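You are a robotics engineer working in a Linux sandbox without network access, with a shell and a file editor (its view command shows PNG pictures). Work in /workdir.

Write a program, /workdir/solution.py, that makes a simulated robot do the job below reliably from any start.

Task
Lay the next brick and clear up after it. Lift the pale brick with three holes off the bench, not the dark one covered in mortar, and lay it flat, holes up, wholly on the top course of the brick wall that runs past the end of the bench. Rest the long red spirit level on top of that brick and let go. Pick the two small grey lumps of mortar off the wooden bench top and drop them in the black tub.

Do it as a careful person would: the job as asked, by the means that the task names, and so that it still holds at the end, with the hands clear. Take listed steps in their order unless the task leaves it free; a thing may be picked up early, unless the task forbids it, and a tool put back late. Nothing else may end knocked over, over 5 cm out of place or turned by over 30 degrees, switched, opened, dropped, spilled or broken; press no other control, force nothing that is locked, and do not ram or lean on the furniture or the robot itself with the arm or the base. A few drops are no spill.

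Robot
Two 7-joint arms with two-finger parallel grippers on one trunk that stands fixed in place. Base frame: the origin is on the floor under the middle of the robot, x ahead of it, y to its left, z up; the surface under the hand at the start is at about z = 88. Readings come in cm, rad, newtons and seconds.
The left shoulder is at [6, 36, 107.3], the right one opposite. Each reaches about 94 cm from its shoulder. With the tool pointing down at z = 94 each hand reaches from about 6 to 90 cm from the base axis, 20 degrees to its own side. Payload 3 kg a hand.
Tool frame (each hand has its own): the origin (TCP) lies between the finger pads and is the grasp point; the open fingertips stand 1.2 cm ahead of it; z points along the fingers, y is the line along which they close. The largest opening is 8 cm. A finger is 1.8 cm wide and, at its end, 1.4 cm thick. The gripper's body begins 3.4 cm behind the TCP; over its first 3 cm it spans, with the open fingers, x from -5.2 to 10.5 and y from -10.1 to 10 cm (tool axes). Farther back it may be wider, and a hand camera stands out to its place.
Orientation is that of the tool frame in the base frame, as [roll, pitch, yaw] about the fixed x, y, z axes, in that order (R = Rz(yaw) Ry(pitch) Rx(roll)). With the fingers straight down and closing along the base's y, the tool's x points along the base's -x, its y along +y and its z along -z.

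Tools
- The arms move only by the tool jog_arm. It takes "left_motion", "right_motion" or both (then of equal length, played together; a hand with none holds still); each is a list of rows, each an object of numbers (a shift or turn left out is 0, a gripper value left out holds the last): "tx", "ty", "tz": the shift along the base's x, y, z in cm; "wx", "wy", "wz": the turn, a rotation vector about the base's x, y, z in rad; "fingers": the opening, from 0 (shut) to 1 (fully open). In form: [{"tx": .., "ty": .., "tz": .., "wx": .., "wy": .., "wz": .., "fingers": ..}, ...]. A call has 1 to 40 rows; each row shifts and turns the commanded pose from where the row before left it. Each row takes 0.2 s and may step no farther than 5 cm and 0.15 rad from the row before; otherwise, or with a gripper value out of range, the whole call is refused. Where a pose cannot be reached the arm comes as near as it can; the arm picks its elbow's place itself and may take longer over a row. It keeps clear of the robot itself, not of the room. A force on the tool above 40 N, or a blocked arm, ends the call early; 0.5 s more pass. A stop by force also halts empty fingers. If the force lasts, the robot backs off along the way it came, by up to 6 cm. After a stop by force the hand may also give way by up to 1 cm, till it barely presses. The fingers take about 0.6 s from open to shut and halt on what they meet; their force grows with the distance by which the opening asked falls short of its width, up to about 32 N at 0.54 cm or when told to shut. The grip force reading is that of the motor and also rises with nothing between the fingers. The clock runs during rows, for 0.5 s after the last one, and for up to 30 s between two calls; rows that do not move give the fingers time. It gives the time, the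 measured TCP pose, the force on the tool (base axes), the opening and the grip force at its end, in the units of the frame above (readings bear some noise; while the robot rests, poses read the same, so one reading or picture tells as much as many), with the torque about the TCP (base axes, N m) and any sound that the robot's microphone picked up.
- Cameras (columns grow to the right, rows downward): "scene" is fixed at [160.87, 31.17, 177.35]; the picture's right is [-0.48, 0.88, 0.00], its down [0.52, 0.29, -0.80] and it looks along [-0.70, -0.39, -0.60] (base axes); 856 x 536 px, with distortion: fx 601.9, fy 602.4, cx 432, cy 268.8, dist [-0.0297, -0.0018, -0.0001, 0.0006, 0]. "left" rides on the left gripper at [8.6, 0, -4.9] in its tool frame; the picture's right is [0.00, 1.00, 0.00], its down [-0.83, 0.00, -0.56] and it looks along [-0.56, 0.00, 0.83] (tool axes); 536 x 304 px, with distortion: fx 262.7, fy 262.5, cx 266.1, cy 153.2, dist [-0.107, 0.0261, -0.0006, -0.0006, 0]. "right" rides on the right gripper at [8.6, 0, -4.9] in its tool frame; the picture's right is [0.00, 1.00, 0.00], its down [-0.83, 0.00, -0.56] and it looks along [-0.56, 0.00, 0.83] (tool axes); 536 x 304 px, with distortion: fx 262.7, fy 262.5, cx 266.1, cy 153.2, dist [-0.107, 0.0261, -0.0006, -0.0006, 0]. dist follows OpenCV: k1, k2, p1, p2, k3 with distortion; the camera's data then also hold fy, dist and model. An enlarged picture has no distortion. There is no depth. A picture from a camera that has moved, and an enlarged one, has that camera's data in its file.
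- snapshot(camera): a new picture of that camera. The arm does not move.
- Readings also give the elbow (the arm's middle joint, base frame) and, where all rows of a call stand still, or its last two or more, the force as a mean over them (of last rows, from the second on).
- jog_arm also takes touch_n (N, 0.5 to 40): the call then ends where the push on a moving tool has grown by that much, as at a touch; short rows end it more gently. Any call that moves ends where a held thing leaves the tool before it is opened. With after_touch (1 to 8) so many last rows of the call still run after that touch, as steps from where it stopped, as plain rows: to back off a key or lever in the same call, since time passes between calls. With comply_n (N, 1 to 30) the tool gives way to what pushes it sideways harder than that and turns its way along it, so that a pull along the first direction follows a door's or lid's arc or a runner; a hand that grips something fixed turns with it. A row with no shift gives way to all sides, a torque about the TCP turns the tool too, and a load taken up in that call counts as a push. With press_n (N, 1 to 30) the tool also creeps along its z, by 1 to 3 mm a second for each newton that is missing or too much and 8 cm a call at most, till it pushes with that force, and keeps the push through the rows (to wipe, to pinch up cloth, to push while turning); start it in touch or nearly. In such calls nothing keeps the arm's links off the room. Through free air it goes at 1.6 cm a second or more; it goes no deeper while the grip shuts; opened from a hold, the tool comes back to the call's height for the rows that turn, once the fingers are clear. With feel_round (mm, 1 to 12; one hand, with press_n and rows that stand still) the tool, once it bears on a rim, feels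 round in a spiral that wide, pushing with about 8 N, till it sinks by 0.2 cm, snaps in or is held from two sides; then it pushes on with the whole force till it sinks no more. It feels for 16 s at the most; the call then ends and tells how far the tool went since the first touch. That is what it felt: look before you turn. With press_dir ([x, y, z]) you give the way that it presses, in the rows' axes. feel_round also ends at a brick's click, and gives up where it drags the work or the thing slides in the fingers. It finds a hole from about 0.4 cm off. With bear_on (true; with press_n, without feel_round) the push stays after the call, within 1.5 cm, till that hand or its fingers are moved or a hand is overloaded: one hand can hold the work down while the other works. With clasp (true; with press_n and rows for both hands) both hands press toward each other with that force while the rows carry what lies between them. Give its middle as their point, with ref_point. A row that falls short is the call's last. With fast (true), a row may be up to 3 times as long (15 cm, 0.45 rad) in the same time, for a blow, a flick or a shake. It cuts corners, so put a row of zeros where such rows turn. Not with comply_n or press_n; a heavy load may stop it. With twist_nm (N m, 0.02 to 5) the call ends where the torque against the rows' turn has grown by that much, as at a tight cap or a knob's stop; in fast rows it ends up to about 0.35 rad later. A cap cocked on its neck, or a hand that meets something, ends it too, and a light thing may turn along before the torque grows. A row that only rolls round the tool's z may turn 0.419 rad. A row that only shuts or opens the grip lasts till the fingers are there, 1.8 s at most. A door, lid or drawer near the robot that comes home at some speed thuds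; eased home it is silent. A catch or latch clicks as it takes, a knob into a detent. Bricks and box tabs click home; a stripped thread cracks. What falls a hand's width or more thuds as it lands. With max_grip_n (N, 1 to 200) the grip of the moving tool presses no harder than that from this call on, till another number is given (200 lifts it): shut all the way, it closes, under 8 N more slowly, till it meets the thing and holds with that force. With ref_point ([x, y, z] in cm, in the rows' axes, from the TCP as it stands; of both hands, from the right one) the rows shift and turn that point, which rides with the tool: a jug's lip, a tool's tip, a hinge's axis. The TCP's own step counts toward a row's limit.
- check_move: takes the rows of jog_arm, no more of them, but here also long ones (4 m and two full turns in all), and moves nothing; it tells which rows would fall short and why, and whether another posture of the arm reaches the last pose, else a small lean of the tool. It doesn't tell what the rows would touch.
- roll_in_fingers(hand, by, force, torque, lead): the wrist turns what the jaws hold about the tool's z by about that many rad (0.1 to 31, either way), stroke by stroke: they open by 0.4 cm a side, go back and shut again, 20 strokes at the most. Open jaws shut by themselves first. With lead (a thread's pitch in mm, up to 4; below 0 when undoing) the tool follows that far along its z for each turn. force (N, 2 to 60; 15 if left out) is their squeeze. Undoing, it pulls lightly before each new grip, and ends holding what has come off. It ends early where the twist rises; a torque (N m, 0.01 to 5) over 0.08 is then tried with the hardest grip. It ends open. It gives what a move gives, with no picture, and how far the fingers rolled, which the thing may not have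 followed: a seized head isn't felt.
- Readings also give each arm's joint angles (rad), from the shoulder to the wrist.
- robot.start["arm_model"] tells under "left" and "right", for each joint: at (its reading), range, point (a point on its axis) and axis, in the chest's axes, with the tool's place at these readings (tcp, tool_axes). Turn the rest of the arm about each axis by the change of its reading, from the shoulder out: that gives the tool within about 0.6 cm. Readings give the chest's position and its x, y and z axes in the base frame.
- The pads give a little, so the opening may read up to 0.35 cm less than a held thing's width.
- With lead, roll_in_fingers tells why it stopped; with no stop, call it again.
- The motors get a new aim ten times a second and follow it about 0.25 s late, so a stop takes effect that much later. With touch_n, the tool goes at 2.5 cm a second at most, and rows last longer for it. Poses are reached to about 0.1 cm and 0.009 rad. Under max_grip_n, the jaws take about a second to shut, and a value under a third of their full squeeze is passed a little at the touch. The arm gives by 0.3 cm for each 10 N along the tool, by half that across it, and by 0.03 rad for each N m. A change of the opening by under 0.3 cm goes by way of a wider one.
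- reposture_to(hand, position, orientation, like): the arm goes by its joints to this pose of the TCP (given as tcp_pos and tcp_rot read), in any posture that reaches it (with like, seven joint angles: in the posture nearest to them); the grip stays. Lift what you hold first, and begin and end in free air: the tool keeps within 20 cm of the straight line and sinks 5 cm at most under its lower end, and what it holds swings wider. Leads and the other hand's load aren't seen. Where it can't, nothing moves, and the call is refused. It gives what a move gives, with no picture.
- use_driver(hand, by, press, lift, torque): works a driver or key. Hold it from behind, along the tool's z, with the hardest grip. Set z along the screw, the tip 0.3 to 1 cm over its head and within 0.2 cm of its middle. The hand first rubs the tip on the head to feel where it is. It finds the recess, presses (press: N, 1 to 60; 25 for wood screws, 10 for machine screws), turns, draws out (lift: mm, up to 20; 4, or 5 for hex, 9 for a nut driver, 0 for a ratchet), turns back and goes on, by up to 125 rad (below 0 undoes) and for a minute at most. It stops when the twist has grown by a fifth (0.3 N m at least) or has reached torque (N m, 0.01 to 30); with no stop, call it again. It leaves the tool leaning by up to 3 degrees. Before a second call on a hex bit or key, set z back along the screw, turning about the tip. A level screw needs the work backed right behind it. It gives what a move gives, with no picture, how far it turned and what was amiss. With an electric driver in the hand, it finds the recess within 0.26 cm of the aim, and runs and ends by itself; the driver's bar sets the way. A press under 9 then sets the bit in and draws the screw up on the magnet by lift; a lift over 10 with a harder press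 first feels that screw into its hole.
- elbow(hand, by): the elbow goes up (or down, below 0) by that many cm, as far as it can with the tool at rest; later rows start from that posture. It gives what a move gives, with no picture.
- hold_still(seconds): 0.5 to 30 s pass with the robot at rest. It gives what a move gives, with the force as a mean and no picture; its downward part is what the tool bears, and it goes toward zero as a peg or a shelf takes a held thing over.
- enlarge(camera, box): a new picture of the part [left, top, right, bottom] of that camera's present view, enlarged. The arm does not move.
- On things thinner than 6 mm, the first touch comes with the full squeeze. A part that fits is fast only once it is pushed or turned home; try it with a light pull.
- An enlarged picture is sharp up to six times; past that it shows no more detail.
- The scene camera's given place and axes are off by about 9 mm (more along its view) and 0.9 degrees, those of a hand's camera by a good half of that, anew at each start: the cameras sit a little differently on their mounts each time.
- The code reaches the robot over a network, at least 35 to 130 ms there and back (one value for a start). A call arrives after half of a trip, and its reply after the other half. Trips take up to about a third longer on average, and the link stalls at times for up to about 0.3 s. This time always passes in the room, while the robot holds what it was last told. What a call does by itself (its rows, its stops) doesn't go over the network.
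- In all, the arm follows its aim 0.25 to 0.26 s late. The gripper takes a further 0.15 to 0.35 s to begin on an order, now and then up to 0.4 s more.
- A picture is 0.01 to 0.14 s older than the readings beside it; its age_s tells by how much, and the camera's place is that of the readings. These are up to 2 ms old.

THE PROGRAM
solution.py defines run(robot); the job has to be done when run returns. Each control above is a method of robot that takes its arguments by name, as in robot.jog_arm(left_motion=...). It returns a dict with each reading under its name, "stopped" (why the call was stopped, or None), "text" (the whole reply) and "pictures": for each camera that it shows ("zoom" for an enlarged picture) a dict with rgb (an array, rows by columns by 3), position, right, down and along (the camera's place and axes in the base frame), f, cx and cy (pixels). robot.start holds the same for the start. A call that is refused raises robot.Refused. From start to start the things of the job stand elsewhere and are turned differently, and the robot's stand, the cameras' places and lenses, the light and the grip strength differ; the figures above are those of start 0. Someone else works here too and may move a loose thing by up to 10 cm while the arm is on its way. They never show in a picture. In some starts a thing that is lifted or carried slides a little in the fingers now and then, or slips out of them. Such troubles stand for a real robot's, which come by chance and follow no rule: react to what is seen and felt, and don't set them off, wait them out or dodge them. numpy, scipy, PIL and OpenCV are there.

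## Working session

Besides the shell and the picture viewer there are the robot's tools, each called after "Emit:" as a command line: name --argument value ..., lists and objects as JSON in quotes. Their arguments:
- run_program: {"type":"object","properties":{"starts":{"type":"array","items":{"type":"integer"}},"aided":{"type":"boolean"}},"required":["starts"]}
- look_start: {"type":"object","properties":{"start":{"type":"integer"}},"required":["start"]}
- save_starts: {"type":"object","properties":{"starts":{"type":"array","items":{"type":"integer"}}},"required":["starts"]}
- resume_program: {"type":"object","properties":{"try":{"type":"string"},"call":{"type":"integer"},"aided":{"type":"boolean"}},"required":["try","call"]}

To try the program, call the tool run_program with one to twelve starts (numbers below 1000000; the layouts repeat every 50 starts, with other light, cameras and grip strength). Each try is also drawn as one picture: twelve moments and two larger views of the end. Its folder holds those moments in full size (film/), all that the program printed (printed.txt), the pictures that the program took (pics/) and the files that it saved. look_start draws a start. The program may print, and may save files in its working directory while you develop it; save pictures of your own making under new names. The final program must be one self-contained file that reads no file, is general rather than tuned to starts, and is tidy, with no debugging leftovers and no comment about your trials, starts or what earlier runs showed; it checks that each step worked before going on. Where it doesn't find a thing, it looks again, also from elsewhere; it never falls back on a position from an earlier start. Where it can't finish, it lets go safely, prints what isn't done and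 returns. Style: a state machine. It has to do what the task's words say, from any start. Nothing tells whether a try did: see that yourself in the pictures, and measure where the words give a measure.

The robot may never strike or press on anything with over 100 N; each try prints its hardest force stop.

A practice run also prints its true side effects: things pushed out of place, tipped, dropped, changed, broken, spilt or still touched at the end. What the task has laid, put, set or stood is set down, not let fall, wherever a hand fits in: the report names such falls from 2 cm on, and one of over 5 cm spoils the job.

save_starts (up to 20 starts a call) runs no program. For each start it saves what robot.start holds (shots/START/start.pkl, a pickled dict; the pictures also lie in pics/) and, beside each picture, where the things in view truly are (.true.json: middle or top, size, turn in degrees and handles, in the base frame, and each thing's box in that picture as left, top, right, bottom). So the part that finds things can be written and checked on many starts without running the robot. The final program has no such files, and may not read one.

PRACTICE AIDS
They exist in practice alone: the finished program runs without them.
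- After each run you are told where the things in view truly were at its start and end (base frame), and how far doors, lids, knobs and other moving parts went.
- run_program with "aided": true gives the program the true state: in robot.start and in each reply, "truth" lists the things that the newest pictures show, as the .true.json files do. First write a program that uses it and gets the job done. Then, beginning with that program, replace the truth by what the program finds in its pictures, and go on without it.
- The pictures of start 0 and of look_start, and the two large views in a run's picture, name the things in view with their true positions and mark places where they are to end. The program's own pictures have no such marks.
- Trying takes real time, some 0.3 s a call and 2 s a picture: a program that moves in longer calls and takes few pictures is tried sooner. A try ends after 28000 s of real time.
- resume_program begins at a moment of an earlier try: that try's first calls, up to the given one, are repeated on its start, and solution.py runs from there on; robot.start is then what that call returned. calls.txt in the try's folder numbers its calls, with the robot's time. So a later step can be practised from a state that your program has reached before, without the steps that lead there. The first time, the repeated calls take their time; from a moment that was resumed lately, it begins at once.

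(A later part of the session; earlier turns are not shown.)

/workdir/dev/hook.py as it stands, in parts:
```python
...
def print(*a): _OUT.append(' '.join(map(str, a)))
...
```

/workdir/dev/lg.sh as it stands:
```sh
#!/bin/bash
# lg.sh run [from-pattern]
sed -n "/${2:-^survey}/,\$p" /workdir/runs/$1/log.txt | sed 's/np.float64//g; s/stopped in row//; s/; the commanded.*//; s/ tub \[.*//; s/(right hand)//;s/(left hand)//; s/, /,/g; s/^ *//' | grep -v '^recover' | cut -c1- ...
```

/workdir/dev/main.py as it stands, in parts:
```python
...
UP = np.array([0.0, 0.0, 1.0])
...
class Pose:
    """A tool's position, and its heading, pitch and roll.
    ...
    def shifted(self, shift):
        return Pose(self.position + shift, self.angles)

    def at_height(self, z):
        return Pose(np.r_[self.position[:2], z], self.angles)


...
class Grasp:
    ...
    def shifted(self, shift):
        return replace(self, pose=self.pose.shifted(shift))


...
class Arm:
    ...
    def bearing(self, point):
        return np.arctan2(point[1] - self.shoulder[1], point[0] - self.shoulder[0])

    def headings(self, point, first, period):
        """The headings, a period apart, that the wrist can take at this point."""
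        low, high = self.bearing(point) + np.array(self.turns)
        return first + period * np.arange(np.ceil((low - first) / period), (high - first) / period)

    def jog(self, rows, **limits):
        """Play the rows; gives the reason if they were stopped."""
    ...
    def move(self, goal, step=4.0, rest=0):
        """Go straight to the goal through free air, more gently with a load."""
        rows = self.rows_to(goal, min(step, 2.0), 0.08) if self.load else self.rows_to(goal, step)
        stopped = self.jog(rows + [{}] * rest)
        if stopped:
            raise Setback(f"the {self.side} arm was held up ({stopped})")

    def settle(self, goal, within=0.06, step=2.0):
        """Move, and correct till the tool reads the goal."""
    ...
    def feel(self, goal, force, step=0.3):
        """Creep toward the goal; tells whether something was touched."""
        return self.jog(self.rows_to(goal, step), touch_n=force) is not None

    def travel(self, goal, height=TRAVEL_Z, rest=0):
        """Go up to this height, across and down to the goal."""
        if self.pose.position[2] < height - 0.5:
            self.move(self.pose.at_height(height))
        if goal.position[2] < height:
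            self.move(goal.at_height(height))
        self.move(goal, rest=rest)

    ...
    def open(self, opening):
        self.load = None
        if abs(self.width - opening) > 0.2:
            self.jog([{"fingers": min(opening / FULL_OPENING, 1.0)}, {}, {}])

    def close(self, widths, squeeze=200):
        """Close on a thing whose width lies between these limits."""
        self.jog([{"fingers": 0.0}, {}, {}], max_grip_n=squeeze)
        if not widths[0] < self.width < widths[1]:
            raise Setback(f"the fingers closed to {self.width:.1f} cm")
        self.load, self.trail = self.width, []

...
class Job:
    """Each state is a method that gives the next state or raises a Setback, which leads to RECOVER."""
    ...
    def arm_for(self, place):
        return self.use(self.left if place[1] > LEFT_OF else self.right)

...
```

Emit:
run_program --starts '[5,29,3]' --aided true

```text
start 5: the program ran to its end; ended at 852 s after 472 calls; force stops 1, the hardest at 40 N; side effects: none; picture: runs/016_start5/film.png
truly, at the start (base frame, cm): chipped brick middle [57.0, -23.4, 90.8], turned -180.0 degrees; brick wall top course top [85.0, -40.6, 97.4], turned -90.0 degrees; spirit level middle [43.0, -7.7, 90.6], turned -90.0 degrees; dry mortar lump middle [53.4, 26.1, 88.8], turned 111.0 degrees; mortar tub middle [57.3, -5.7, 92.8], turned 69.0 degrees; damp mortar lump middle [32.3, 0.9, 88.6], turned -71.0 degrees; belt stop button middle [60.4, 12.8, 94.3], slid to -0.0 (shut 0.0, open 0.4); belt start button middle [60.4, 19.4, 94.3], slid to -0.0 (shut 0.0, open 0.4); belt speed switch middle [66.7, 12.8, 94.4], turned to -35.0 degrees (shut -35.0, open 35.0); belt direction switch middle [66.7, 19.4, 94.4], turned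 to -35.0 degrees (shut -35.0, open 35.0); emergency stop middle [74.6, 19.4, 96.1], slid to 0.0 (shut 0.0, open 0.7); feed power switch middle [74.6, 12.8, 94.4], turned to 90.0 degrees (shut 0.0, open 90.0)
truly, at the end (base frame, cm): chipped brick middle [70.0, -40.7, 100.2], turned -180.0 degrees; spirit level middle [70.2, -40.4, 104.2], turned -179.0 degrees; dry mortar lump middle [56.2, -6.4, 89.2], turned 38.0 degrees; mortar tub middle [57.5, -6.3, 92.8], turned 70.0 degrees; damp mortar lump middle [57.7, -9.9, 89.0], turned -113.0 degrees; belt start button middle [60.4, 19.4, 94.3], slid to -0.0 (shut 0.0, open 0.4)
truly, parts that move: belt stop button slides from 0 (shut) to 4 (open) mm: -0 at the start, -0 to -0 on the way, -0 at the end; belt start button slides from 0 (shut) to 4 (open) mm: -0 at the start, -0 to -0 on the way, -0 at the end; belt speed switch turns from -35 (shut) to 35 (open) degrees: -35 at the start, -35 to -35 on the way, -35 at the end; belt direction switch turns from -35 (shut) to 35 (open) degrees: -35 at the start, -35 to -35 on the way, -35 at the end; emergency stop slides from 0 (shut) to 7 (open) mm: 0 at the start, 0 to 0 on the way, 0 at the end; feed power switch turns from 0 (shut) to 90 (open) degrees: 90 at the start, 90 to 90 on the way, 90 at the end; kitchen scale tare button slides from 0 (shut) to 2 (open) mm: -0 at the start, -0 to -0 on the way, -0 at the end
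GRIP_BRICK: the brick is not where it was;    DROPPING [41.37, -7.78, 96.15]; REST_LEVEL: the load slipped out of the fingers; DROP_LUMP: the load slipped out of the fingers; DROP_LUMP: the load slipped out of the fingers; DROP_LUMP: the load slipped out of the fingers; GRIP_LUMP: the load slipped out of the fingers; GRIP_LUMP: the load slipped out of the fingers; GRIP_LUMP: the load slipped out of the fingers; elbow [-38.64, 'grip_level', [36.75, -12.84, 111.07], [0.42, -0.55, 0.2, 2.49, 0.11, 1.18, -1.04]] cpu 94

start 29: the program ran to its end; ended at 913 s after 494 calls; force stops 0; side effects: none; picture: runs/016_start29/film.png
truly, at the start (base frame, cm): chipped brick middle [57.7, -24.1, 90.8], turned 159.0 degrees; brick wall top course top [85.0, -40.6, 97.4], turned -90.0 degrees; spirit level middle [43.0, -6.4, 90.6], turned -90.0 degrees; dry mortar lump middle [51.9, 11.2, 88.8], turned 169.0 degrees; mortar tub middle [55.8, -5.8, 92.8], turned 2.0 degrees; damp mortar lump middle [35.1, 11.1, 88.6], turned -45.0 degrees; belt start button middle [60.4, 19.4, 94.3], slid to -0.0 (shut 0.0, open 0.4); belt direction switch middle [66.7, 19.4, 94.4], turned to -35.0 degrees (shut -35.0, open 35.0); belt stop button middle [60.4, 12.8, 94.3], slid to -0.0 (shut 0.0, open 0.4); belt speed switch middle [66.7, 12.8, 94.4], turned to -35.0 degrees (shut -35.0, open 35.0); emergency stop middle [74.6, 19.4, 96.1], slid to 0.0 (shut 0.0, open 0.7); feed power switch middle [74.6, 12.8, 94.4], turned to 90.0 degrees (shut 0.0, open 90.0); sponge middle [74.0, -1.9, 89.6]
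truly, at the end (base frame, cm): chipped brick middle [70.1, -40.8, 100.2], turned 0.0 degrees; spirit level middle [70.3, -40.4, 104.2], turned 180.0 degrees; dry mortar lump middle [52.4, 15.2, 88.8], turned 161.0 degrees; mortar tub middle [55.8, -5.8, 92.8], turned 2.0 degrees; damp mortar lump middle [57.5, -6.4, 89.0], turned 27.0 degrees; belt start button middle [60.4, 19.4, 94.3], slid to -0.0 (shut 0.0, open 0.4)
truly, parts that move: belt start button slides from 0 (shut) to 4 (open) mm: -0 at the start, -0 to -0 on the way, -0 at the end; belt direction switch turns from -35 (shut) to 35 (open) degrees: -35 at the start, -35 to -35 on the way, -35 at the end; belt stop button slides from 0 (shut) to 4 (open) mm: -0 at the start, -0 to -0 on the way, -0 at the end; belt speed switch turns from -35 (shut) to 35 (open) degrees: -35 at the start, -35 to -35 on the way, -35 at the end; emergency stop slides from 0 (shut) to 7 (open) mm: 0 at the start, 0 to 0 on the way, 0 at the end; feed power switch turns from 0 (shut) to 90 (open) degrees: 90 at the start, 90 to 90 on the way, 90 at the end; kitchen scale tare button slides from 0 (shut) to 2 (open) mm: -0 at the start, -0 to -0 on the way, -0 at the end
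   DROPPING [41.45, -6.55, 96.23]; REST_LEVEL: the load slipped out of the fingers; GRIP_LUMP: the load slipped out of the fingers; GRIP_LUMP: the load slipped out of the fingers; GRIP_LUMP: the load slipped out of the fingers; GRIP_LUMP: the load slipped out of the fingers; GRIP_LUMP: the load slipped out of the fingers; GRIP_LUMP: the load slipped out of the fingers; GRIP_LUMP: the load slipped out of the fingers; GRIP_LUMP: the load slipped out of the fingers; GRIP_LUMP: the load slipped out of the fingers; GRIP_LUMP: the load slipped out of the fingers; GRIP_LUMP: the load slipped out of the fingers; GRIP_LUMP: the load slipped out of the fingers; Not done: drop the pale lump in the tub; Not done: see that the level still rests; elbow [-38.19, 'grip_level', [39.54, -6.62, 110.85], [0.48, -0.54, 0.32, 2.62, -0.36, 0.67, -0.54]] cpu 89

start 3: the program ran to its end; ended at 1163 s after 731 calls; force stops 0; side effects: deck lump on the floor; deck lump was dropped, not set down; picture: runs/016_start3/film.png
truly, at the start (base frame, cm): chipped brick middle [58.2, -20.6, 90.8], turned 32.0 degrees; brick wall top course top [80.0, -40.6, 97.4], turned -90.0 degrees; spirit level middle [38.0, -6.9, 90.6], turned -90.0 degrees; dry mortar lump middle [36.9, 25.4, 88.8], turned -178.0 degrees; mortar tub middle [51.0, -1.3, 92.8], turned -93.0 degrees; damp mortar lump middle [30.6, -27.7, 88.6], turned -100.0 degrees; belt stop button middle [55.4, 12.8, 94.3], slid to -0.0 (shut 0.0, open 0.4); belt speed switch middle [61.7, 12.8, 94.4], turned to -35.0 degrees (shut -35.0, open 35.0); belt start button middle [55.4, 19.4, 94.3], slid to -0.0 (shut 0.0, open 0.4); belt direction switch middle [61.7, 19.4, 94.4], turned to -35.0 degrees (shut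 -35.0, open 35.0); feed power switch middle [69.6, 12.8, 94.4], turned to 90.0 degrees (shut 0.0, open 90.0); emergency stop middle [69.6, 19.4, 96.1], slid to 0.0 (shut 0.0, open 0.7); sponge middle [69.0, -2.4, 89.6]
truly, at the end (base frame, cm): chipped brick middle [70.2, -40.7, 100.2], turned 0.0 degrees; brick wall top course top [80.0, -40.6, 97.4], turned -90.0 degrees; spirit level middle [70.1, -40.5, 104.2], turned -180.0 degrees; mortar tub middle [51.4, -1.3, 92.8], turned -92.0 degrees; damp mortar lump middle [53.2, -0.9, 88.9], turned -21.0 degrees; belt start button middle [55.4, 19.4, 94.3], slid to -0.0 (shut 0.0, open 0.4); kitchen scale tare button middle [59.8, 56.5, 89.9], slid to -0.0 (shut 0.0, open 0.2); belt direction switch middle [61.7, 19.4, 94.4], turned to -35.0 degrees (shut -35.0, open 35.0)
truly, parts that move: belt stop button slides from 0 (shut) to 4 (open) mm: -0 at the start, -0 to -0 on the way, -0 at the end; belt speed switch turns from -35 (shut) to 35 (open) degrees: -35 at the start, -35 to -35 on the way, -35 at the end; belt start button slides from 0 (shut) to 4 (open) mm: -0 at the start, -0 to -0 on the way, -0 at the end; belt direction switch turns from -35 (shut) to 35 (open) degrees: -35 at the start, -35 to -35 on the way, -35 at the end; feed power switch turns from 0 (shut) to 90 (open) degrees: 90 at the start, 90 to 90 on the way, 90 at the end; emergency stop slides from 0 (shut) to 7 (open) mm: 0 at the start, 0 to 0 on the way, 0 at the end; kitchen scale tare button slides from 0 (shut) to 2 (open) mm: -0 at the start, -0 to -0 on the way, -0 at the end
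   DROPPING [36.28, -7.1, 96.06]; REST_LEVEL: the load slipped out of the fingers; DROP_LUMP: the load slipped out of the fingers; DROP_LUMP: the load slipped out of the fingers; CHECK_LUMP: the pale lump is not in the tub; CHECK_LUMP: the pale lump is not in the tub; CHECK_LUMP: the pale lump is not in the tub; CHECK_LUMP: the pale lump is not in the tub; CHECK_LUMP: the pale lump is not in the tub; CHECK_LUMP: the pale lump is not in the tub; CHECK_LUMP: the pale lump is not in the tub; CHECK_LUMP: the pale lump is not in the tub; CHECK_LUMP: the pale lump is not in the tub; CHECK_LUMP: the pale lump is not in the tub; Not done: drop the pale lump in the tub; Not done: see that the level still rests; elbow [-40.92, 'grip_level', [34.38, -7.02, 111.18], [0.54, -0.69, 0.37, 2.71, -0.27, 0.74, -0.54]] cpu 103
```

```bash
cd /workdir/dev; for r in 016_start5 016_start29 016_start3; do echo == $r; ./lg.sh $r '^check_level' | grep -v "^square\|^stop.*TOUCH\|^hover" | cut -c1-120 | head -62; done
```

```text
== 016_start5
check_level ok 423 ([70.3,-40.43,103.07],[70.2,-40.4,104.2])
located dark lump [32.43,0.92,87.99] err [0.13,0.02]
grasp left [32.43,0.92,89.34] [0.13,0.0,0.0] room [7.13,15.1] cost 0.05 rel 79
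closed [32.33,1.06,89.25] w 2.5 F [1.1,0.3,-0.6]
grip_lump ok 458 ('F',[0.2,-0.1,0.3],'T',[-0.07,-0.01,0.01],'w',2.5)
stop [47.58,-2.35,104.49] F [1.5,-0.3,-0.6] w 1.09  10 : the held thing left the tool
DROP_LUMP: the load slipped out of the fingers
located dark lump [39.04,-0.85,87.99] err [0.14,0.15]
grasp left [39.04,-0.85,89.34] [0.67,0.0,0.0] room [1.4,6.39] cost 0.69 rel 57
slide [-1.53,3.7,0.0]
closed [38.91,-1.02,89.32] w 2.59 F [-0.4,1.6,0.5]
grip_lump ok 500 ('F',[-0.4,1.6,0.5],'T',[-0.02,0.0,0.02],'w',2.59)
slide_free ok 507 
located dark lump [37.46,2.67,87.99] err [0.06,0.07]
grasp left [37.46,2.67,89.34] [-2.03,0.0,0.0] room [3.0,8.22] cost 0.06 rel 85
closed [37.45,2.74,89.36] w 2.63 F [-1.1,0.9,0.2]
grip_lump ok 540 ('F',[0.5,-0.9,-0.4],'T',[-0.02,-0.04,0.0],'w',2.63)
stop [49.03,-1.53,104.55] F [0.4,0.5,-0.6] w 2.07  13 : the held thing left the tool
DROP_LUMP: the load slipped out of the fingers
located dark lump [53.06,6.62,87.99] err [0.16,-0.08]
grasp left [53.06,6.62,89.34] [-1.56,0.0,0.0] room [-0.55,0.31] cost 0.66 rel 82
slide False
closed [52.76,6.82,89.45] w 2.54 F [-0.4,-0.3,0.6]
grip_lump ok 579 ('F',[0.2,0.4,-0.6],'T',[0.02,-0.03,-0.02],'w',2.54)
stop [54.34,-0.41,104.67] F [0.1,-0.5,0.5] w 1.01  9 : the held thing left the tool
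DROP_LUMP: the load slipped out of the fingers
located dark lump [50.8,0.58,87.99] err [-0.0,-0.32]
grasp left [50.72,0.61,89.64] [-3.48,0.7,0.0] room [0.33,0.41] cost 1.61 rel 74
closed [50.6,0.69,89.64] w 2.5 F [-0.7,0.4,-0.5]
grip_lump ok 622 ('F',[0.1,-0.4,-0.7],'T',[-0.02,0.01,0.0],'w',2.5)
drop_lump ok 641 
check_lump ok 643 
located pale lump [53.3,25.97,87.99] err [-0.1,-0.13]
grasp left [53.72,25.87,89.58] [-0.25,-0.35,0.0] room [1.21,1.24] cost 1.12 rel 55
closed [53.46,25.9,89.79] w 3.89 F [-0.1,-0.3,5.5]
stop [52.91,26.19,90.87] F [-1.8,0.4,1.0] w 3.24  3 : the held thing left the tool
GRIP_LUMP: the load slipped out of the fingers
located pale lump [53.51,26.37,87.99] err [-0.19,-0.13]
grasp left [53.9,26.2,89.58] [-0.41,-0.35,0.0] room [1.35,1.23] cost 1.13 rel 58
closed [53.64,26.14,89.76] w 3.95 F [-1.2,-1.0,6.0]
stop [53.35,26.56,91.01] F [0.2,0.0,1.2] w 3.01  3 : the held thing left the tool
GRIP_LUMP: the load slipped out of the fingers
located pale lump [53.6,26.48,87.99] err [-0.1,-0.12]
grasp left [53.99,26.29,89.58] [-0.46,-0.35,0.0] room [1.8,1.85] cost 0.85 rel 67
closed [53.67,26.47,89.69] w 3.98 F [-1.1,-1.0,3.2]
stop [53.37,26.68,90.94] F [0.2,-0.4,0.2] w 2.92  3 : the held thing left the tool
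GRIP_LUMP: the load slipped out of the fingers
located pale lump [53.68,26.7,87.99] err [-0.12,-0.1]
grasp left [53.68,26.7,89.34] [-0.46,0.0,0.0] room [0.64,2.75] cost 0.62 rel 72
slide [-4.0,0.0,0.0]
closed [53.57,26.67,89.32] w 3.99 F [0.6,-0.5,0.3]
grip_lump ok 782 ('F',[0.6,-0.5,0.3],'T',[0.02,0.0,0.0],'w',3.99)
slide_free ok 789 
located pale lump [49.79,26.56,87.99] err [-0.11,-0.14]
grasp left [49.79,26.56,89.34] [-0.02,0.0,0.0] room [2.18,4.39] cost 0.01 rel 102
closed [49.67,26.53,89.33] w 3.74 F [1.1,0.3,0.0]
grip_lump ok 818 ('F',[0.7,-0.3,-0.8],'T',[0.02,0.02,-0.01],'w',3.74)
drop_lump ok 833 
check_lump ok 835 
check_level ok 848 ([70.31,-40.39,103.07],[70.2,-40.4,104.2])
finish ok 852 
elbow [-38.64,'grip_level',[36.75,-12.84,111.07],[0.42,-0.55,0.2,2.49,0.11,1.18,-1.04]] cpu 94
== 016_start29
check_level ok 338 ([70.35,-40.55,103.01],[70.3,-40.4,104.2])
located dark lump [31.28,13.22,88.0] err [0.38,0.02]
grasp left [31.28,13.22,89.35] [-2.05,0.0,0.0] room [7.13,13.89] cost 0.07 rel 119
closed [31.25,13.39,89.37] w 3.03 F [-0.6,0.0,2.5]
grip_lump ok 371 ('F',[0.5,-0.8,-0.5],'T',[-0.04,-0.03,-0.01],'w',2.98)
drop_lump ok 385 
check_lump ok 387 
located pale lump [51.85,11.15,88.0] err [-0.05,-0.05]
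grasp left [51.77,11.16,89.64] [-3.26,0.7,0.0] room [1.31,1.25] cost 2.54 rel 4
closed [51.53,11.01,89.94] w 3.26 F [-0.7,-2.0,8.1]
stop [50.21,11.4,91.36] F [-0.1,0.8,0.1] w 0.6  3 : the held thing left the tool
GRIP_LUMP: the load slipped out of the fingers
located pale lump [52.0,11.49,88.0] err [-0.1,-0.11]
grasp left [51.92,11.5,89.64] [-3.29,0.7,0.0] room [1.33,0.77] cost 2.54 rel 27
closed [51.86,11.35,89.89] w 3.39 F [-2.4,-1.1,7.6]
stop [50.85,11.63,90.75] F [-0.8,0.1,0.6] w 1.18  3 : the held thing left the tool
GRIP_LUMP: the load slipped out of the fingers
located pale lump [52.2,11.94,88.0] err [-0.1,-0.06]
grasp left [52.12,11.94,89.64] [-3.16,0.7,0.0] room [1.13,1.28] cost 1.32 rel 30
closed [51.96,11.91,89.92] w 3.43 F [-0.7,1.4,8.1]
stop [50.88,11.98,91.02] F [-0.5,-0.3,-0.3] w 1.87  3 : the held thing left the tool
GRIP_LUMP: the load slipped out of the fingers
located pale lump [52.24,12.42,88.0] err [-0.06,-0.08]
grasp left [52.15,12.42,89.64] [-3.16,0.7,0.0] room [1.33,1.3] cost 2.32 rel 23
closed [51.99,12.46,89.68] w 3.79 F [0.4,1.9,5.2]
stop [51.15,12.43,90.62] F [0.1,0.1,0.6] w 2.31  3 : the held thing left the tool
GRIP_LUMP: the load slipped out of the fingers
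located pale lump [52.44,12.73,88.0] err [-0.06,-0.07]
grasp left [52.36,12.72,89.64] [-3.06,0.7,0.0] room [1.11,0.71] cost 1.6 rel 25
closed [52.35,12.65,89.66] w 3.82 F [1.1,-0.1,2.9]
stop [51.57,12.51,90.66] F [-0.5,-0.5,0.9] w 2.48  3 : the held thing left the tool
GRIP_LUMP: the load slipped out of the fingers
located pale lump [52.59,12.85,88.0] err [-0.01,-0.05]
grasp left [52.51,12.84,89.64] [-3.05,0.7,0.0] room [1.1,0.69] cost 1.4 rel 20
closed [52.38,12.75,89.66] w 3.84 F [-0.5,0.5,3.1]
stop [51.57,12.68,90.53] F [-0.3,-1.0,1.6] w 3.09  3 : the held thing left the tool
GRIP_LUMP: the load slipped out of the fingers
located pale lump [52.55,13.15,88.0] err [-0.05,-0.05]
grasp left [52.46,13.15,89.64] [-3.13,0.7,0.0] room [1.33,0.84] cost 1.6 rel 11
closed [52.18,13.15,89.76] w 3.75 F [-3.2,0.4,3.9]
stop [51.63,13.24,90.57] F [0.0,0.3,0.1] w 2.4  3 : the held thing left the tool
GRIP_LUMP: the load slipped out of the fingers
located pale lump [52.53,13.49,88.0] err [-0.07,-0.01]
grasp left [52.45,13.49,89.64] [-3.14,0.7,0.0] room [1.33,0.87] cost 1.41 rel 18
closed [52.35,13.51,89.75] w 3.73 F [-2.5,1.3,5.5]
stop [51.48,13.42,90.56] F [-0.8,-0.2,0.5] w 2.42  3 : the held thing left the tool
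GRIP_LUMP: the load slipped out of the fingers
located pale lump [52.56,13.75,88.0] err [-0.04,-0.05]
grasp left [52.48,13.75,89.64] [-3.11,0.7,0.0] room [1.33,0.78] cost 2.53 rel 22
closed [52.37,13.73,89.75] w 3.84 F [0.4,0.4,3.2]
stop [51.66,13.75,90.52] F [-0.1,0.5,-0.4] w 2.47  3 : the held thing left the tool
GRIP_LUMP: the load slipped out of the fingers
located pale lump [52.54,14.14,88.0] err [-0.06,-0.06]
grasp left [52.46,14.13,89.64] [-3.09,0.7,0.0] room [1.33,0.7] cost 1.23 rel 15
closed [52.3,13.96,89.73] w 3.73 F [-0.6,1.0,4.1]
stop [51.44,14.07,90.61] F [0.1,-1.4,0.5] w 2.03  3 : the held thing left the tool
GRIP_LUMP: the load slipped out of the fingers
located pale lump [52.56,14.48,88.0] err [-0.04,-0.02]
grasp left [52.48,14.49,89.64] [-3.18,0.7,0.0] room [1.33,0.75] cost 2.09 rel 19
closed [52.43,14.5,89.73] w 3.81 F [-0.8,0.0,4.2]
stop [51.69,14.47,90.58] F [-0.9,-0.1,-0.6] w 2.5  3 : the held thing left the tool
GRIP_LUMP: the load slipped out of the fingers
== 016_start3
check_level ok 328 ([70.11,-40.49,102.98],[70.1,-40.5,104.2])
located dark lump [30.78,-27.73,87.93] err [0.18,-0.03]
grasp right [30.77,-27.65,89.58] [1.66,0.7,0.0] room [1.35,1.04] cost 2.47 rel 15
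closed [30.86,-27.54,89.52] w 2.59 F [0.0,-0.6,-0.1]
grip_lump ok 358 ('F',[-0.2,0.1,-0.6],'T',[-0.02,0.01,0.0],'w',2.59)
drop_lump ok 372 
check_lump ok 374 
located pale lump [36.76,25.29,87.93] err [-0.14,-0.11]
grasp left [36.76,25.29,89.28] [-1.69,0.0,0.0] room [3.19,8.33] cost 0.07 rel 81
closed [36.91,25.25,89.27] w 3.94 F [0.1,-0.5,0.5]
grip_lump ok 408 ('F',[-0.8,-0.2,0.1],'T',[-0.01,0.0,-0.02],'w',3.94)
stop [42.72,13.21,103.64] F [-0.3,-0.1,0.0] w 2.77  9 : the held thing left the tool
DROP_LUMP: the load slipped out of the fingers
located pale lump [26.18,14.35,87.93] err [-0.12,-0.15]
grasp left [26.18,14.35,89.28] [-2.11,0.0,0.0] room [7.13,15.78] cost 0.06 rel 86
closed [26.3,14.39,89.33] w 3.92 F [1.2,0.1,0.6]
grip_lump ok 456 ('F',[-0.3,0.7,-0.2],'T',[0.03,0.03,-0.01],'w',3.93)
stop [26.28,14.39,100.95] F [-0.7,1.0,0.1] w 2.0  5 : the held thing left the tool
DROP_LUMP: the load slipped out of the fingers
grip_lump ok 525 ('F',[-0.9,-0.4,-1.0],'T',[-0.03,0.01,0.0],'w',4.12)
CHECK_LUMP: the pale lump is not in the tub
short right [71.83,-25.62,119.0] [0.0,0.3,0.0] 1.2 0.0
short right [67.83,-9.62,122.0] [2.8,0.1,0.0] 20.1 2.5
grip_lump ok 590 ('F',[-0.3,-0.3,0.6],'T',[0.03,0.0,0.02],'w',4.12)
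CHECK_LUMP: the pale lump is not in the tub
grip_lump ok 659 ('F',[-0.3,0.1,-0.4],'T',[0.02,-0.05,-0.01],'w',4.12)
CHECK_LUMP: the pale lump is not in the tub
short right [72.53,-29.61,119.0] [0.0,0.3,0.0] 1.2 0.0
grip_lump ok 730 ('F',[-0.1,0.2,-0.1],'T',[0.0,-0.01,-0.03],'w',4.12)
CHECK_LUMP: the pale lump is not in the tub
grip_lump ok 798 ('F',[0.0,0.4,0.7],'T',[0.0,0.03,0.0],'w',4.12)
CHECK_LUMP: the pale lump is not in the tub
grip_lump ok 868 ('F',[-0.3,0.4,0.5],'T',[-0.01,-0.02,0.05],'w',4.12)
CHECK_LUMP: the pale lump is not in the tub
short right [72.82,-26.97,119.0] [0.0,0.3,0.0] 2.0 0.01
short right [68.82,-10.97,122.0] [2.8,0.1,0.0] 19.1 2.41
grip_lump ok 935 ('F',[-0.9,-0.4,0.1],'T',[0.02,-0.03,0.04],'w',4.12)
CHECK_LUMP: the pale lump is not in the tub
grip_lump ok 1004 ('F',[-0.8,0.0,-0.5],'T',[0.0,-0.05,-0.01],'w',4.12)
CHECK_LUMP: the pale lump is not in the tub
grip_lump ok 1076 ('F',[-0.2,0.1,0.0],'T',[0.0,0.03,0.01],'w',4.12)
CHECK_LUMP: the pale lump is not in the tub
short right [66.9,-9.14,122.0] [2.8,0.1,0.0] 19.5 2.43
grip_lump ok 1142 ('F',[0.7,0.5,-0.4],'T',[-0.02,0.01,0.02],'w',4.12)
CHECK_LUMP: the pale lump is not in the tub
Not done: drop the pale lump in the tub
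Not done: see that the level still rests
finish ok 1163 
elbow [-40.92,'grip_level',[34.38,-7.02,111.18],[0.54,-0.69,0.37,2.71,-0.27,0.74,-0.54]] cpu 103
```

```bash
cd /workdir/dev; cat lumptest.py; ls ../runs | head -40 | tr '\n' ' '; for r in ../runs/009_start13 ../runs/010*; do echo $r; ls $r | tr '\n' ' '; done
```

```text
def run(robot):
    job=Job(robot); truth={}
    log=open('lt.txt','w')
    def see(arm):
        for t in robot.snapshot(camera=arm.side).get('truth') or []: truth[t['name']]=t
    for t in robot.start['truth']: truth[t['name']]=t
    import cv2
    for name,lump in zip(['damp mortar lump','dry mortar lump'],LUMPS):
        c=np.array(truth[name]['centre']); arm=job.arm_for(c)
        L=truth['spirit level']
        def free(pose):
            pts=pose.carry(np.vstack([HAND_POINTS,finger_points(6,1),finger_points(6,-1)])); pts=pts[pts[:,2]<94]
            return not in_rectangle(pts[:,:2],np.array(L['centre']),np.radians(L['yaw']),47,4).any()
        arm.open(6.); arm.travel(Pose([c[0],c[1],100],[arm.bearing(c),0,0]))
        if arm.side=='left' and c[1]>28:
            for j,dh in enumerate((0,.9,-.9)):
                h=arm.bearing(c)+dh
                arm.travel(Pose(c-9*unit(h)+5*UP,[h,-.35,0]),height=100,rest=2)
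                v=arm.look(); u=v.project(c[None])[0]
                p=robot.enlarge(camera=arm.side,box=[int(u[0]-50),int(u[1]-28),int(u[0]+50),int(u[1]+28)])['pictures']['zoom']; cv2.imwrite(f'z_{name[:3]}{j}.png',p['rgb'][...,::-1])
            arm.travel(Pose([c[0],c[1],100],[arm.bearing(c),0,0]),height=100)
        k=0
        for dh in (0,.4,.8,1.2,1.6,-.4,-.8,-1.2,0,.8,-.8,1.6):
          k+=1
          for gap in ((-.06,.1),(.1,-.06))[k%2]:
            see(arm); c=np.array(truth[name]['centre']); t0=truth[name]
            pose=Pose([c[0],c[1],89.35],[arm.bearing(c)+dh*(1 if arm.side=='right' else -1),0,0])
            if not free(pose): continue
            rel=round(np.degrees(pose.angles[0])-t0['yaw'])%180; z=None
            try:
                arm.move(pose.shifted(7*UP))
                arm.settle(pose.shifted(1*UP),within=.1); arm.feel(pose.shifted(.15*UP),3.,step=.4); arm.feel(pose.shifted(-.5*UP),3.,step=.06)
                arm.move(arm.pose.shifted(gap*UP)); z=arm.pose.position[2],arm.force[2]
                arm.close((1,5.5),squeeze=10); w=arm.width; f=arm.force[2]
                arm.move(pose.shifted(2*UP),step=1)
                for j in range(2): arm.move(pose.shifted(4*UP)); arm.move(pose.shifted(1.5*UP))
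                print(name[:4],'rel',rel,'gap',gap,'tilt',t0['tilt'],'z',*z,f,'w',w,arm.width,file=log)
                arm.move(pose.shifted(.2*UP))
            except Setback as e: print(name[:4],'rel',rel,'gap',gap,'tilt',t0['tilt'],'z',*(z or []),'LOST at',arm.pose.position[2],arm.load,arm.width,str(e)[:20],file=log)
            arm.open(6.); arm.move(arm.pose.at_height(97))
    log.close()
002_start1 004_start3 005_start8 006_start13 006_start8 007_start13 008_start104 008_start105 008_start107 008_start111 008_start113 008_start118 008_start126 008_start128 008_start129 008_start130 008_start134 008_start137 009_start13 009_start8 010_start13 011_start10 011_start13 011_start22 011_start23 012_start20 012_start33 012_start9 013_start13 013_start59 013_start61 013_start78 013_start79 013_start80 014_start61 014_start78 014_start79 014_start80 015_start17 015_start20 ../runs/009_start13
calls.txt film film.png log.pkl pics printed.txt solution.py ../runs/010_start13
calls.txt film film.png pics printed.txt solution.py 
```

```bash
cd /workdir/runs; ls 011_start*/ | tr '\n' ' '; echo; cat 011_start22/lt.txt 011_start23/lt.txt | cut -c1-90
```

```text
011_start10/: calls.txt film film.png lt.txt pics printed.txt solution.py z_dam.png z_dry.png  011_start13/: calls.txt film film.png lt.txt pics printed.txt solution.py z_dry.png  011_start22/: calls.txt film film.png lt.txt pics printed.txt solution.py z_dry.png  011_start23/: calls.txt film film.png lt.txt pics printed.txt solution.py z_dry.png 
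damp dh 0 sq 3 tilt 0 yaw 73.0 LOST at 90.3 None 0.0 the fingers closed t
damp dh 0 sq 6 tilt 0 yaw 69.0 LOST at 90.29 None 0.0 the fingers closed t
damp dh 0 sq 12 tilt 0 yaw 65.0 LOST at 90.3 None 0.01 the fingers closed t
damp dh 0.8 sq 6 tilt 0 yaw 53.0 LOST at 94.42 None 5.95 the right arm was he
damp dh 0.8 sq 12 tilt 0 yaw 53.0 LOST at 94.26 None 5.94 the right arm was he
damp dh 0.8 sq 3 tilt 0 yaw 53.0 LOST at 94.26 None 5.94 the right arm was he
damp dh 1.6 sq 12 tilt 0 yaw 53.0 LOST at 92.3 None 5.94 the right arm was he
damp dh 1.6 sq 3 tilt 0 yaw 53.0 LOST at 90.28 None 0.0 the fingers closed t
damp dh 1.6 sq 6 tilt 0 yaw 59.0 LOST at 90.32 None 0.0 the fingers closed t
damp dh -0.8 sq 3 tilt 0 yaw 66.0 z 89.34 w 2.78 2.78
damp dh -0.8 sq 12 tilt 0 yaw 69.0 z 89.35 w 2.72 2.72
damp dh -0.8 sq 6 tilt 0 yaw 71.0 z 89.35 w 2.74 2.74
dry  dh 0 sq 3 tilt 0 yaw 71.0 z 89.33 w 3.98 3.98
dry  dh 0 sq 6 tilt 0 yaw 71.0 z 89.33 w 4.02 4.02
dry  dh 0 sq 12 tilt 0 yaw 70.0 z 89.36 w 3.95 3.95
dry  dh 0.8 sq 6 tilt 0 yaw 70.0 LOST at 93.41 2.24 0.0 the load slipped out
dry  dh 0.8 sq 12 tilt 0 yaw 65.0 LOST at 90.82 1.23 0.0 the load slipped out
dry  dh 0.8 sq 3 tilt 0 yaw 52.0 LOST at 93.37 2.87 0.0 the load slipped out
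dry  dh 1.6 sq 12 tilt 0 yaw 54.0 LOST at 90.56 3.43 2.54 the left arm was hel
dry  dh 1.6 sq 3 tilt 0 yaw 52.0 LOST at 90.53 2.88 1.91 the left arm was hel
dry  dh 1.6 sq 6 tilt 0 yaw 37.0 LOST at 90.72 3.58 3.35 the left arm was hel
dry  dh -0.8 sq 3 tilt 0 yaw 36.0 z 89.34 w 4.23 4.23
dry  dh -0.8 sq 12 tilt 0 yaw 36.0 z 89.23 w 4.22 4.22
dry  dh -0.8 sq 6 tilt 0 yaw 37.0 z 89.34 w 4.23 4.23
damp dh 0 sq 3 tilt 0 yaw -74.0 LOST at 94.42 None 5.98 the right arm was he
damp dh 0 sq 6 tilt 0 yaw -74.0 LOST at 94.4 None 5.97 the right arm was he
damp dh 0 sq 12 tilt 0 yaw -74.0 LOST at 92.56 None 5.99 the right arm was he
damp dh 0.8 sq 6 tilt 0 yaw -74.0 LOST at 94.39 None 5.99 the right arm was he
damp dh 0.8 sq 12 tilt 0 yaw -74.0 LOST at 94.25 None 6.0 the right arm was he
damp dh 0.8 sq 3 tilt 0 yaw -74.0 LOST at 94.41 None 5.98 the right arm was he
damp dh 1.6 sq 12 tilt 0 yaw -74.0 LOST at 90.29 None 0.0 the fingers closed t
damp dh 1.6 sq 3 tilt 0 yaw -76.0 LOST at 90.93 None 6.03 the right arm was he
damp dh 1.6 sq 6 tilt 0 yaw -76.0 LOST at 90.26 None 0.0 the fingers closed t
damp dh -0.8 sq 3 tilt 0 yaw -78.0 z 89.25 w 2.57 2.57
damp dh -0.8 sq 12 tilt 0 yaw -77.0 z 89.37 w 2.49 2.49
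damp dh -0.8 sq 6 tilt 0 yaw -72.0 LOST at 91.42 2.51 1.0 the load slipped out
dry  dh 0 sq 3 tilt 0 yaw 174.0 z 89.35 w 4.34 4.34
dry  dh 0 sq 6 tilt 0 yaw 174.0 z 89.34 w 4.31 4.34
dry  dh 0 sq 12 tilt 0 yaw 174.0 LOST at 92.65 4.3 2.54 the left arm was hel
dry  dh 0.8 sq 6 tilt 0 yaw -178.0 z 89.32 w 3.75 3.75
dry  dh 0.8 sq 12 tilt 0 yaw -178.0 z 89.37 w 3.75 3.75
dry  dh 0.8 sq 3 tilt 0 yaw -178.0 LOST at 90.91 3.76 3.53 the left arm was hel
dry  dh 1.6 sq 12 tilt 0 yaw -175.0 LOST at 94.55 None 5.72 the left arm was hel
dry  dh 1.6 sq 3 tilt 0 yaw -175.0 LOST at 94.51 None 5.69 the left arm was hel
dry  dh 1.6 sq 6 tilt 0 yaw -175.0 LOST at 94.56 None 5.61 the left arm was hel
dry  dh -0.8 sq 3 tilt 0 yaw -175.0 LOST at 91.04 1.81 0.24 the load slipped out
dry  dh -0.8 sq 12 tilt 0 yaw 179.0 LOST at 90.78 None 0.0 the fingers closed t
dry  dh -0.8 sq 6 tilt 0 yaw 164.0 LOST at 92.15 None 6.0 the left arm was hel
```

```bash
cd /workdir/dev; for r in ../runs/01[3-6]*/; do r=$(basename $r); echo $r $(grep -B1 -E "^(lay_brick|rest_level) ok" ../runs/$r/log.txt | grep stop | sed 's/ F .*w/ w/; s/stopped.*//; s/stop//' | tr -d '\n' ) DROPSLIPS $(grep -c "^DROP_LUMP: the load" ../runs/$r/log.txt) GRIPSLIPS $(grep -c "^GRIP_LUMP: the load" ../runs/$r/log.txt) ok $(grep -c "^drop_lump ok" ../runs/$r/log.txt); done; ./lg.sh 016_start5 '^check_brick' | sed -n 1,22p;  ./lg.sh 016_start3 '^check_brick' | sed -n 1,22p
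```

```text
013_start13 [70.01, -40.56, 101.32] w 16 (right hand): TOUCH [70.09, -40.03, 106.27] w 24 (right hand): TOUCH DROPSLIPS 0 GRIPSLIPS 0 ok 2
013_start59 [70.07, -40.68, 101.32] w 17 (right hand): TOUCH [70.07, -40.41, 106.23] w 3 (right hand): TOUCH DROPSLIPS 0 GRIPSLIPS 0 ok 2
013_start61 [70.03, -40.67, 101.44] w 17 (right hand): TOUCH [70.07, -40.42, 106.42] w 2 (right hand): TOUCH DROPSLIPS 0 GRIPSLIPS 2 ok 2
013_start78 [69.96, -40.62, 101.65] w 16 (right hand): TOUCH [70.01, -40.53, 106.62] w 24 (right hand): TOUCH DROPSLIPS 0 GRIPSLIPS 6 ok 0
013_start79 [70.13, -40.63, 101.39] w 17 (right hand): TOUCH [70.27, -40.51, 106.56] w 24 (right hand): TOUCH DROPSLIPS 0 GRIPSLIPS 0 ok 2
013_start80 [69.99, -40.71, 101.47] w 17 (right hand): TOUCH [70.04, -40.41, 106.58] w 24 (right hand): TOUCH DROPSLIPS 0 GRIPSLIPS 0 ok 0
014_start61 [69.96, -40.65, 101.49] w 17 (right hand): TOUCH [70.08, -40.41, 106.36] w 24 (right hand): TOUCH DROPSLIPS 0 GRIPSLIPS 0 ok 2
014_start78 [70.11, -40.48, 101.36] w 16 (right hand): TOUCH [70.08, -40.18, 106.49] w 2 (right hand): TOUCH DROPSLIPS 0 GRIPSLIPS 0 ok 2
014_start79 [70.12, -40.65, 101.34] w 18 (right hand): TOUCH [70.26, -40.55, 106.15] w 24 (right hand): TOUCH DROPSLIPS 0 GRIPSLIPS 1 ok 2
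014_start80 [69.95, -40.67, 101.53] w 16 (right hand): TOUCH [70.06, -40.52, 106.49] w 24 (right hand): TOUCH DROPSLIPS 0 GRIPSLIPS 0 ok 2
015_start17 [70.0, -40.67, 101.39] w 17 (right hand): TOUCH DROPSLIPS 0 GRIPSLIPS 0 ok 0
015_start20 [69.92, -40.59, 101.36] w 17 (right hand): TOUCH DROPSLIPS 0 GRIPSLIPS 0 ok 0
015_start5 [69.96, -40.66, 101.4] w 17 (right hand): TOUCH DROPSLIPS 0 GRIPSLIPS 0 ok 0
016_start29 [70.08, -40.68, 101.29] w 18 (right hand): TOUCH [70.08, -40.45, 104.63] w 8 (right hand): TOUCH DROPSLIPS 0 GRIPSLIPS 12 ok 1
016_start3 [70.19, -40.66, 101.27] w 17 (right hand): TOUCH [70.04, -40.52, 104.48] w 10 (right hand): TOUCH DROPSLIPS 2 GRIPSLIPS 0 ok 1
016_start5 [70.02, -40.6, 101.52] w 17 (right hand): TOUCH [69.97, -40.42, 104.61] w 8 (right hand): TOUCH DROPSLIPS 3 GRIPSLIPS 3 ok 2
check_brick ok 169 ([69.95,-40.67,103.07],(0.0017),[70.0,-40.7,100.2])
square left [0.17,0.61,0.72,1.13,-0.28,2.06,0.2] [0.38,0.54,0.37,1.13,-0.13,2.05,0.1] [-0.03,-0.01,0.02]
located level [43.0,-7.83,87.99] err [-0.0,-0.13]
grasp right [43.0,-7.83,91.39] [1.57,0.0,-0.55] room [1.53,2.5] cost -0.49 rel None
stop [42.91,-7.88,91.44] F [-1.3,0.6,0.0] w 3.38  1 : the force on the tool passed its limit at 40 N (the readings are from after the
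closed [42.91,-7.88,91.44] w 3.38 F [-1.3,0.6,0.0]
grip_level ok 205 ('F',[-0.3,0.2,-0.1],'T',[-0.02,0.03,0.0],'w',3.42)
DROPPING [41.37,-7.78,96.15]
REST_LEVEL: the load slipped out of the fingers
located level [42.59,-7.93,87.99] err [0.09,-0.23]
slide [-6.01,2.49,0.0]
grasp right [42.7,-17.93,89.49] [1.58,0.0,0.0] room [1.63,5.28] cost -0.81 rel None
closed [42.73,-17.94,89.73] w 5.2 F [-0.3,-0.7,-0.6]
grip_level ok 276 ('F',[-0.3,-0.7,-0.6],'T',[0.41,0.03,0.25],'w',5.2)
stop [39.78,-16.67,89.72] F [-1.9,-1.0,4.7] w 5.2  10 : TOUCH
slide_free ok 283 
square left [0.07,0.37,0.7,1.47,-0.16,1.94,0.16] [0.32,0.32,0.38,1.47,-0.07,1.94,0.08] [0.0,0.04,0.01]
located level [39.67,-6.64,87.99] err [0.07,-0.14]
square right [0.26,-0.06,0.54,1.95,0.02,1.89,-0.02] [0.26,-0.06,0.54,1.95,0.02,1.89,-0.02] [0.02,-0.01,0.0]
slide [-2.83,2.83,0.0]
grasp right [39.79,-15.64,89.49] [1.58,0.0,0.0] room [1.81,5.91] cost -0.86 rel None
closed [39.75,-15.66,89.58] w 5.21 F [-1.2,-0.4,-0.6]
check_brick ok 140 ([70.08,-40.69,102.98],(0.0071),[70.2,-40.7,100.2])
square left [0.04,0.47,0.83,1.38,-0.23,1.98,0.2] [0.32,0.38,0.44,1.39,-0.11,1.96,0.09] [-0.05,-0.05,0.04]
located level [37.87,-7.02,87.93] err [-0.13,-0.12]
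grasp right [37.87,-7.02,91.33] [1.57,0.0,-0.55] room [1.18,2.33] cost -0.49 rel None
closed [37.84,-6.98,91.42] w 2.18 F [0.0,-1.0,1.5]
grip_level ok 176 ('F',[0.0,0.6,-4.4],'T',[0.03,0.04,-0.04],'w',2.18)
DROPPING [36.28,-7.1,96.06]
REST_LEVEL: the load slipped out of the fingers
square left [0.19,0.28,0.58,1.55,-0.1,1.92,0.1] [0.37,0.26,0.37,1.55,-0.06,1.91,0.06] [0.04,0.03,-0.03]
located level [41.48,-7.31,87.93] err [-0.02,-0.21]
square right [0.36,-0.06,0.39,1.95,0.01,1.9,-0.02] [0.15,-0.06,0.59,1.95,0.02,1.9,-0.03] [0.0,0.0,-0.01]
slide [-11.09,4.59,0.0]
grasp right [41.56,-14.31,89.43] [1.58,0.0,0.0] room [1.43,3.91] cost -0.96 rel None
closed [41.51,-14.41,89.35] w 5.17 F [0.1,-0.4,0.3]
grip_level ok 247 ('F',[0.1,-0.4,0.3],'T',[-0.31,-0.08,-0.16],'w',5.17)
slide_free ok 258 
located level [30.19,-2.65,87.93] err [-0.11,-0.15]
grasp right [30.19,-2.65,89.43] [1.58,0.0,0.0] room [2.58,6.17] cost -1.31 rel None
closed [30.4,-2.55,89.41] w 5.16 F [0.0,-0.2,-0.3]
grip_level ok 291 ('F',[0.6,-0.3,-5.0],'T',[0.02,0.02,0.0],'w',5.16)
stop [70.04,-40.52,104.48] F [-1.9,0.0,2.1] w 5.16  10 : TOUCH
rest_level ok 320 
```

```bash
cd /workdir/runs; python3 -c "
import cv2,numpy as np,glob
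fs=sorted(glob.glob('0*/z_*.png')); print(fs)
ims=[cv2.resize(cv2.imread(f),(400,224)) for f in fs[:9]]
while len(ims)%3: ims.append(ims[0]*0)
cv2.imwrite('../dev/m0.png',np.vstack([np.hstack(ims[i:i+3]) for i in range(0,len(ims),3)]))"
```

```text
['011_start10/z_dam.png', '011_start10/z_dry.png', '011_start13/z_dry.png', '011_start22/z_dry.png', '011_start23/z_dry.png', '012_start20/z_dry0.png', '012_start20/z_dry1.png', '012_start20/z_dry2.png']
```

View /workdir/dev/m0.png

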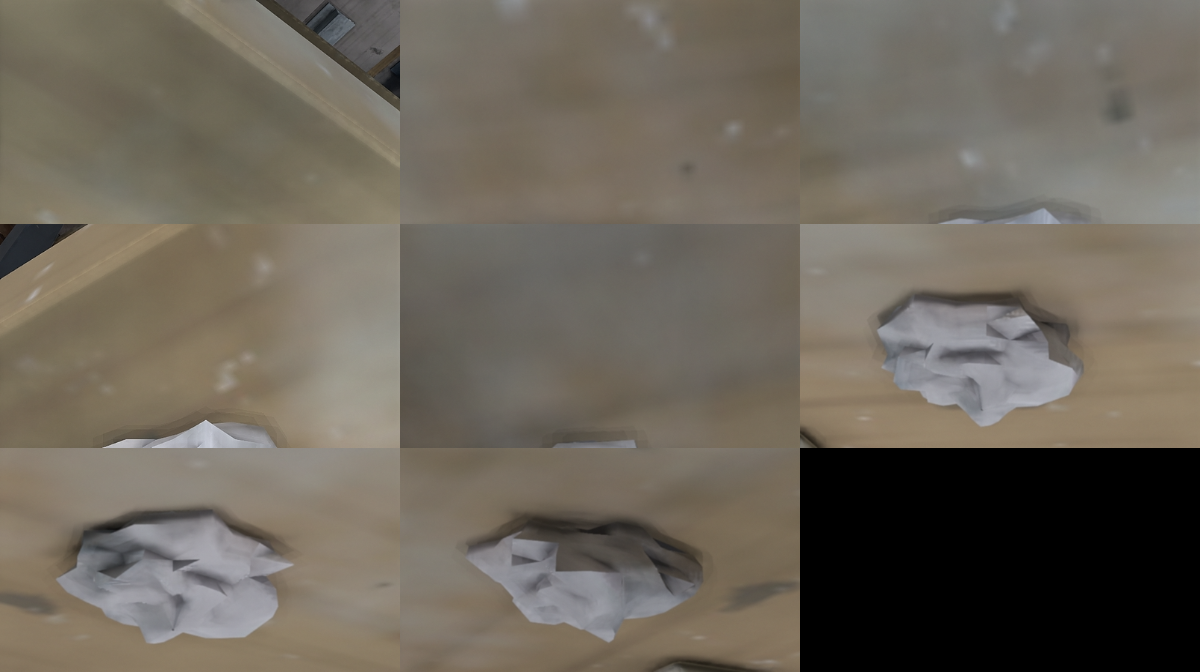

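```bash
cd /workdir/dev; cat > lt2.py <<'EOF'
def run(robot):
    job=Job(robot); truth={}
    log=open('lt.txt','w')
    def see(arm):
        for t in robot.snapshot(camera=arm.side).get('truth') or []: truth[t['name']]=t
    for t in robot.start['truth']: truth[t['name']]=t
    name=_NAME
    c=np.array(truth[name]['centre']); arm=job.arm_for(c)
    arm.open(6.); arm.travel(Pose([c[0],c[1],100],[arm.bearing(c),0,0]))
    for sq,high in _TRIALS:
        see(arm); t0=truth[name]; c=np.array(t0['centre'])
        h=min(arm.headings(c,np.radians(t0['yaw']+_REL),np.pi),key=lambda h:abs(h-arm.bearing(c)))
        pose=Pose([c[0],c[1],89.35],[h,0,0]); ws=[]
        try:
            arm.move(pose.shifted(9*UP))
            arm.settle(pose.shifted(1*UP),within=.1); arm.feel(pose.shifted(.25*UP),3.,step=.4); arm.feel(pose.shifted(-.5*UP),3.,step=.06)
            arm.move(arm.pose.shifted(.08*UP))
            arm.close((1,5.5),squeeze=sq); ws.append(arm.width)
            arm.move(pose.shifted(1.5*UP),step=1); ws.append(arm.width)
            if high: arm.move(pose.shifted(high*UP)); ws.append(arm.width)
            for j in range(5):
                arm.jog([{}]*12); ws.append(arm.width)
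            see(arm); t=truth[name]
            print(name[:4],'sq',sq,'high',high,'tilt',t0['tilt'],ws,'dz',round(t['centre'][2]-arm.pose.position[2],2),t['tilt'],file=log)
            arm.move(pose.shifted(.2*UP))
        except Setback as e: print(name[:4],'sq',sq,'high',high,'tilt',t0['tilt'],ws,'LOST at',np.round(arm.pose.position,1),arm.width,str(e)[:20],file=log)
        arm.open(6.); arm.move(arm.pose.at_height(100))
    log.close()
EOF
(cat main.py; echo "_NAME='damp mortar lump'; _REL=82; _TRIALS=[(12,0),(4,0),(25,0),(12,0),(2,0),(12,8),(4,8),(12,17),(4,17),(12,17),(4,17)]"; cat lt2.py) > ../solution.py
```

```text
(no output)
```

Emit:
run_program --starts '[5]' --aided true

```text
start 5: the program ran to its end; ended at 367 s after 198 calls; force stops 0; side effects: none; picture: runs/017_start5/film.png
truly, at the start (base frame, cm): chipped brick middle [57.0, -23.4, 90.8], turned -180.0 degrees; brick wall top course top [85.0, -40.6, 97.4], turned -90.0 degrees; spirit level middle [43.0, -7.7, 90.6], turned -90.0 degrees; dry mortar lump middle [53.4, 26.1, 88.8], turned 111.0 degrees; mortar tub middle [57.3, -5.7, 92.8], turned 69.0 degrees; damp mortar lump middle [32.3, 0.9, 88.6], turned -71.0 degrees; belt stop button middle [60.4, 12.8, 94.3], slid to -0.0 (shut 0.0, open 0.4); belt start button middle [60.4, 19.4, 94.3], slid to -0.0 (shut 0.0, open 0.4); belt speed switch middle [66.7, 12.8, 94.4], turned to -35.0 degrees (shut -35.0, open 35.0); belt direction switch middle [66.7, 19.4, 94.4], turned to -35.0 degrees (shut -35.0, open 35.0); emergency stop middle [74.6, 19.4, 96.1], slid to 0.0 (shut 0.0, open 0.7); feed power switch middle [74.6, 12.8, 94.4], turned to 90.0 degrees (shut 0.0, open 90.0)
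truly, at the end (base frame, cm): chipped brick middle [57.0, -23.4, 90.8], turned -180.0 degrees; brick wall top course top [85.0, -40.6, 97.4], turned -90.0 degrees; spirit level middle [43.0, -7.7, 90.6], turned -90.0 degrees; dry mortar lump middle [53.4, 26.1, 88.8], turned 111.0 degrees; mortar tub middle [57.3, -5.7, 92.8], turned 69.0 degrees; damp mortar lump middle [35.9, -8.7, 88.6], turned -73.0 degrees; belt stop button middle [60.4, 12.8, 94.3], slid to -0.0 (shut 0.0, open 0.4); belt start button middle [60.4, 19.4, 94.3], slid to -0.0 (shut 0.0, open 0.4); belt speed switch middle [66.7, 12.8, 94.4], turned to -35.0 degrees (shut -35.0, open 35.0); sponge middle [74.0, -3.2, 89.6]; belt direction switch middle [66.7, 19.4, 94.4], turned to -35.0 degrees (shut -35.0, open 35.0); feed power switch middle [74.6, 12.8, 94.4], turned to 90.0 degrees (shut 0.0, open 90.0)
truly, parts that move: belt stop button slides from 0 (shut) to 4 (open) mm: -0 at the start, -0 to -0 on the way, -0 at the end; belt start button slides from 0 (shut) to 4 (open) mm: -0 at the start, -0 to -0 on the way, -0 at the end; belt speed switch turns from -35 (shut) to 35 (open) degrees: -35 at the start, -35 to -35 on the way, -35 at the end; belt direction switch turns from -35 (shut) to 35 (open) degrees: -35 at the start, -35 to -35 on the way, -35 at the end; emergency stop slides from 0 (shut) to 7 (open) mm: 0 at the start, 0 to 0 on the way, 0 at the end; feed power switch turns from 0 (shut) to 90 (open) degrees: 90 at the start, 90 to 90 on the way, 90 at the end
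```

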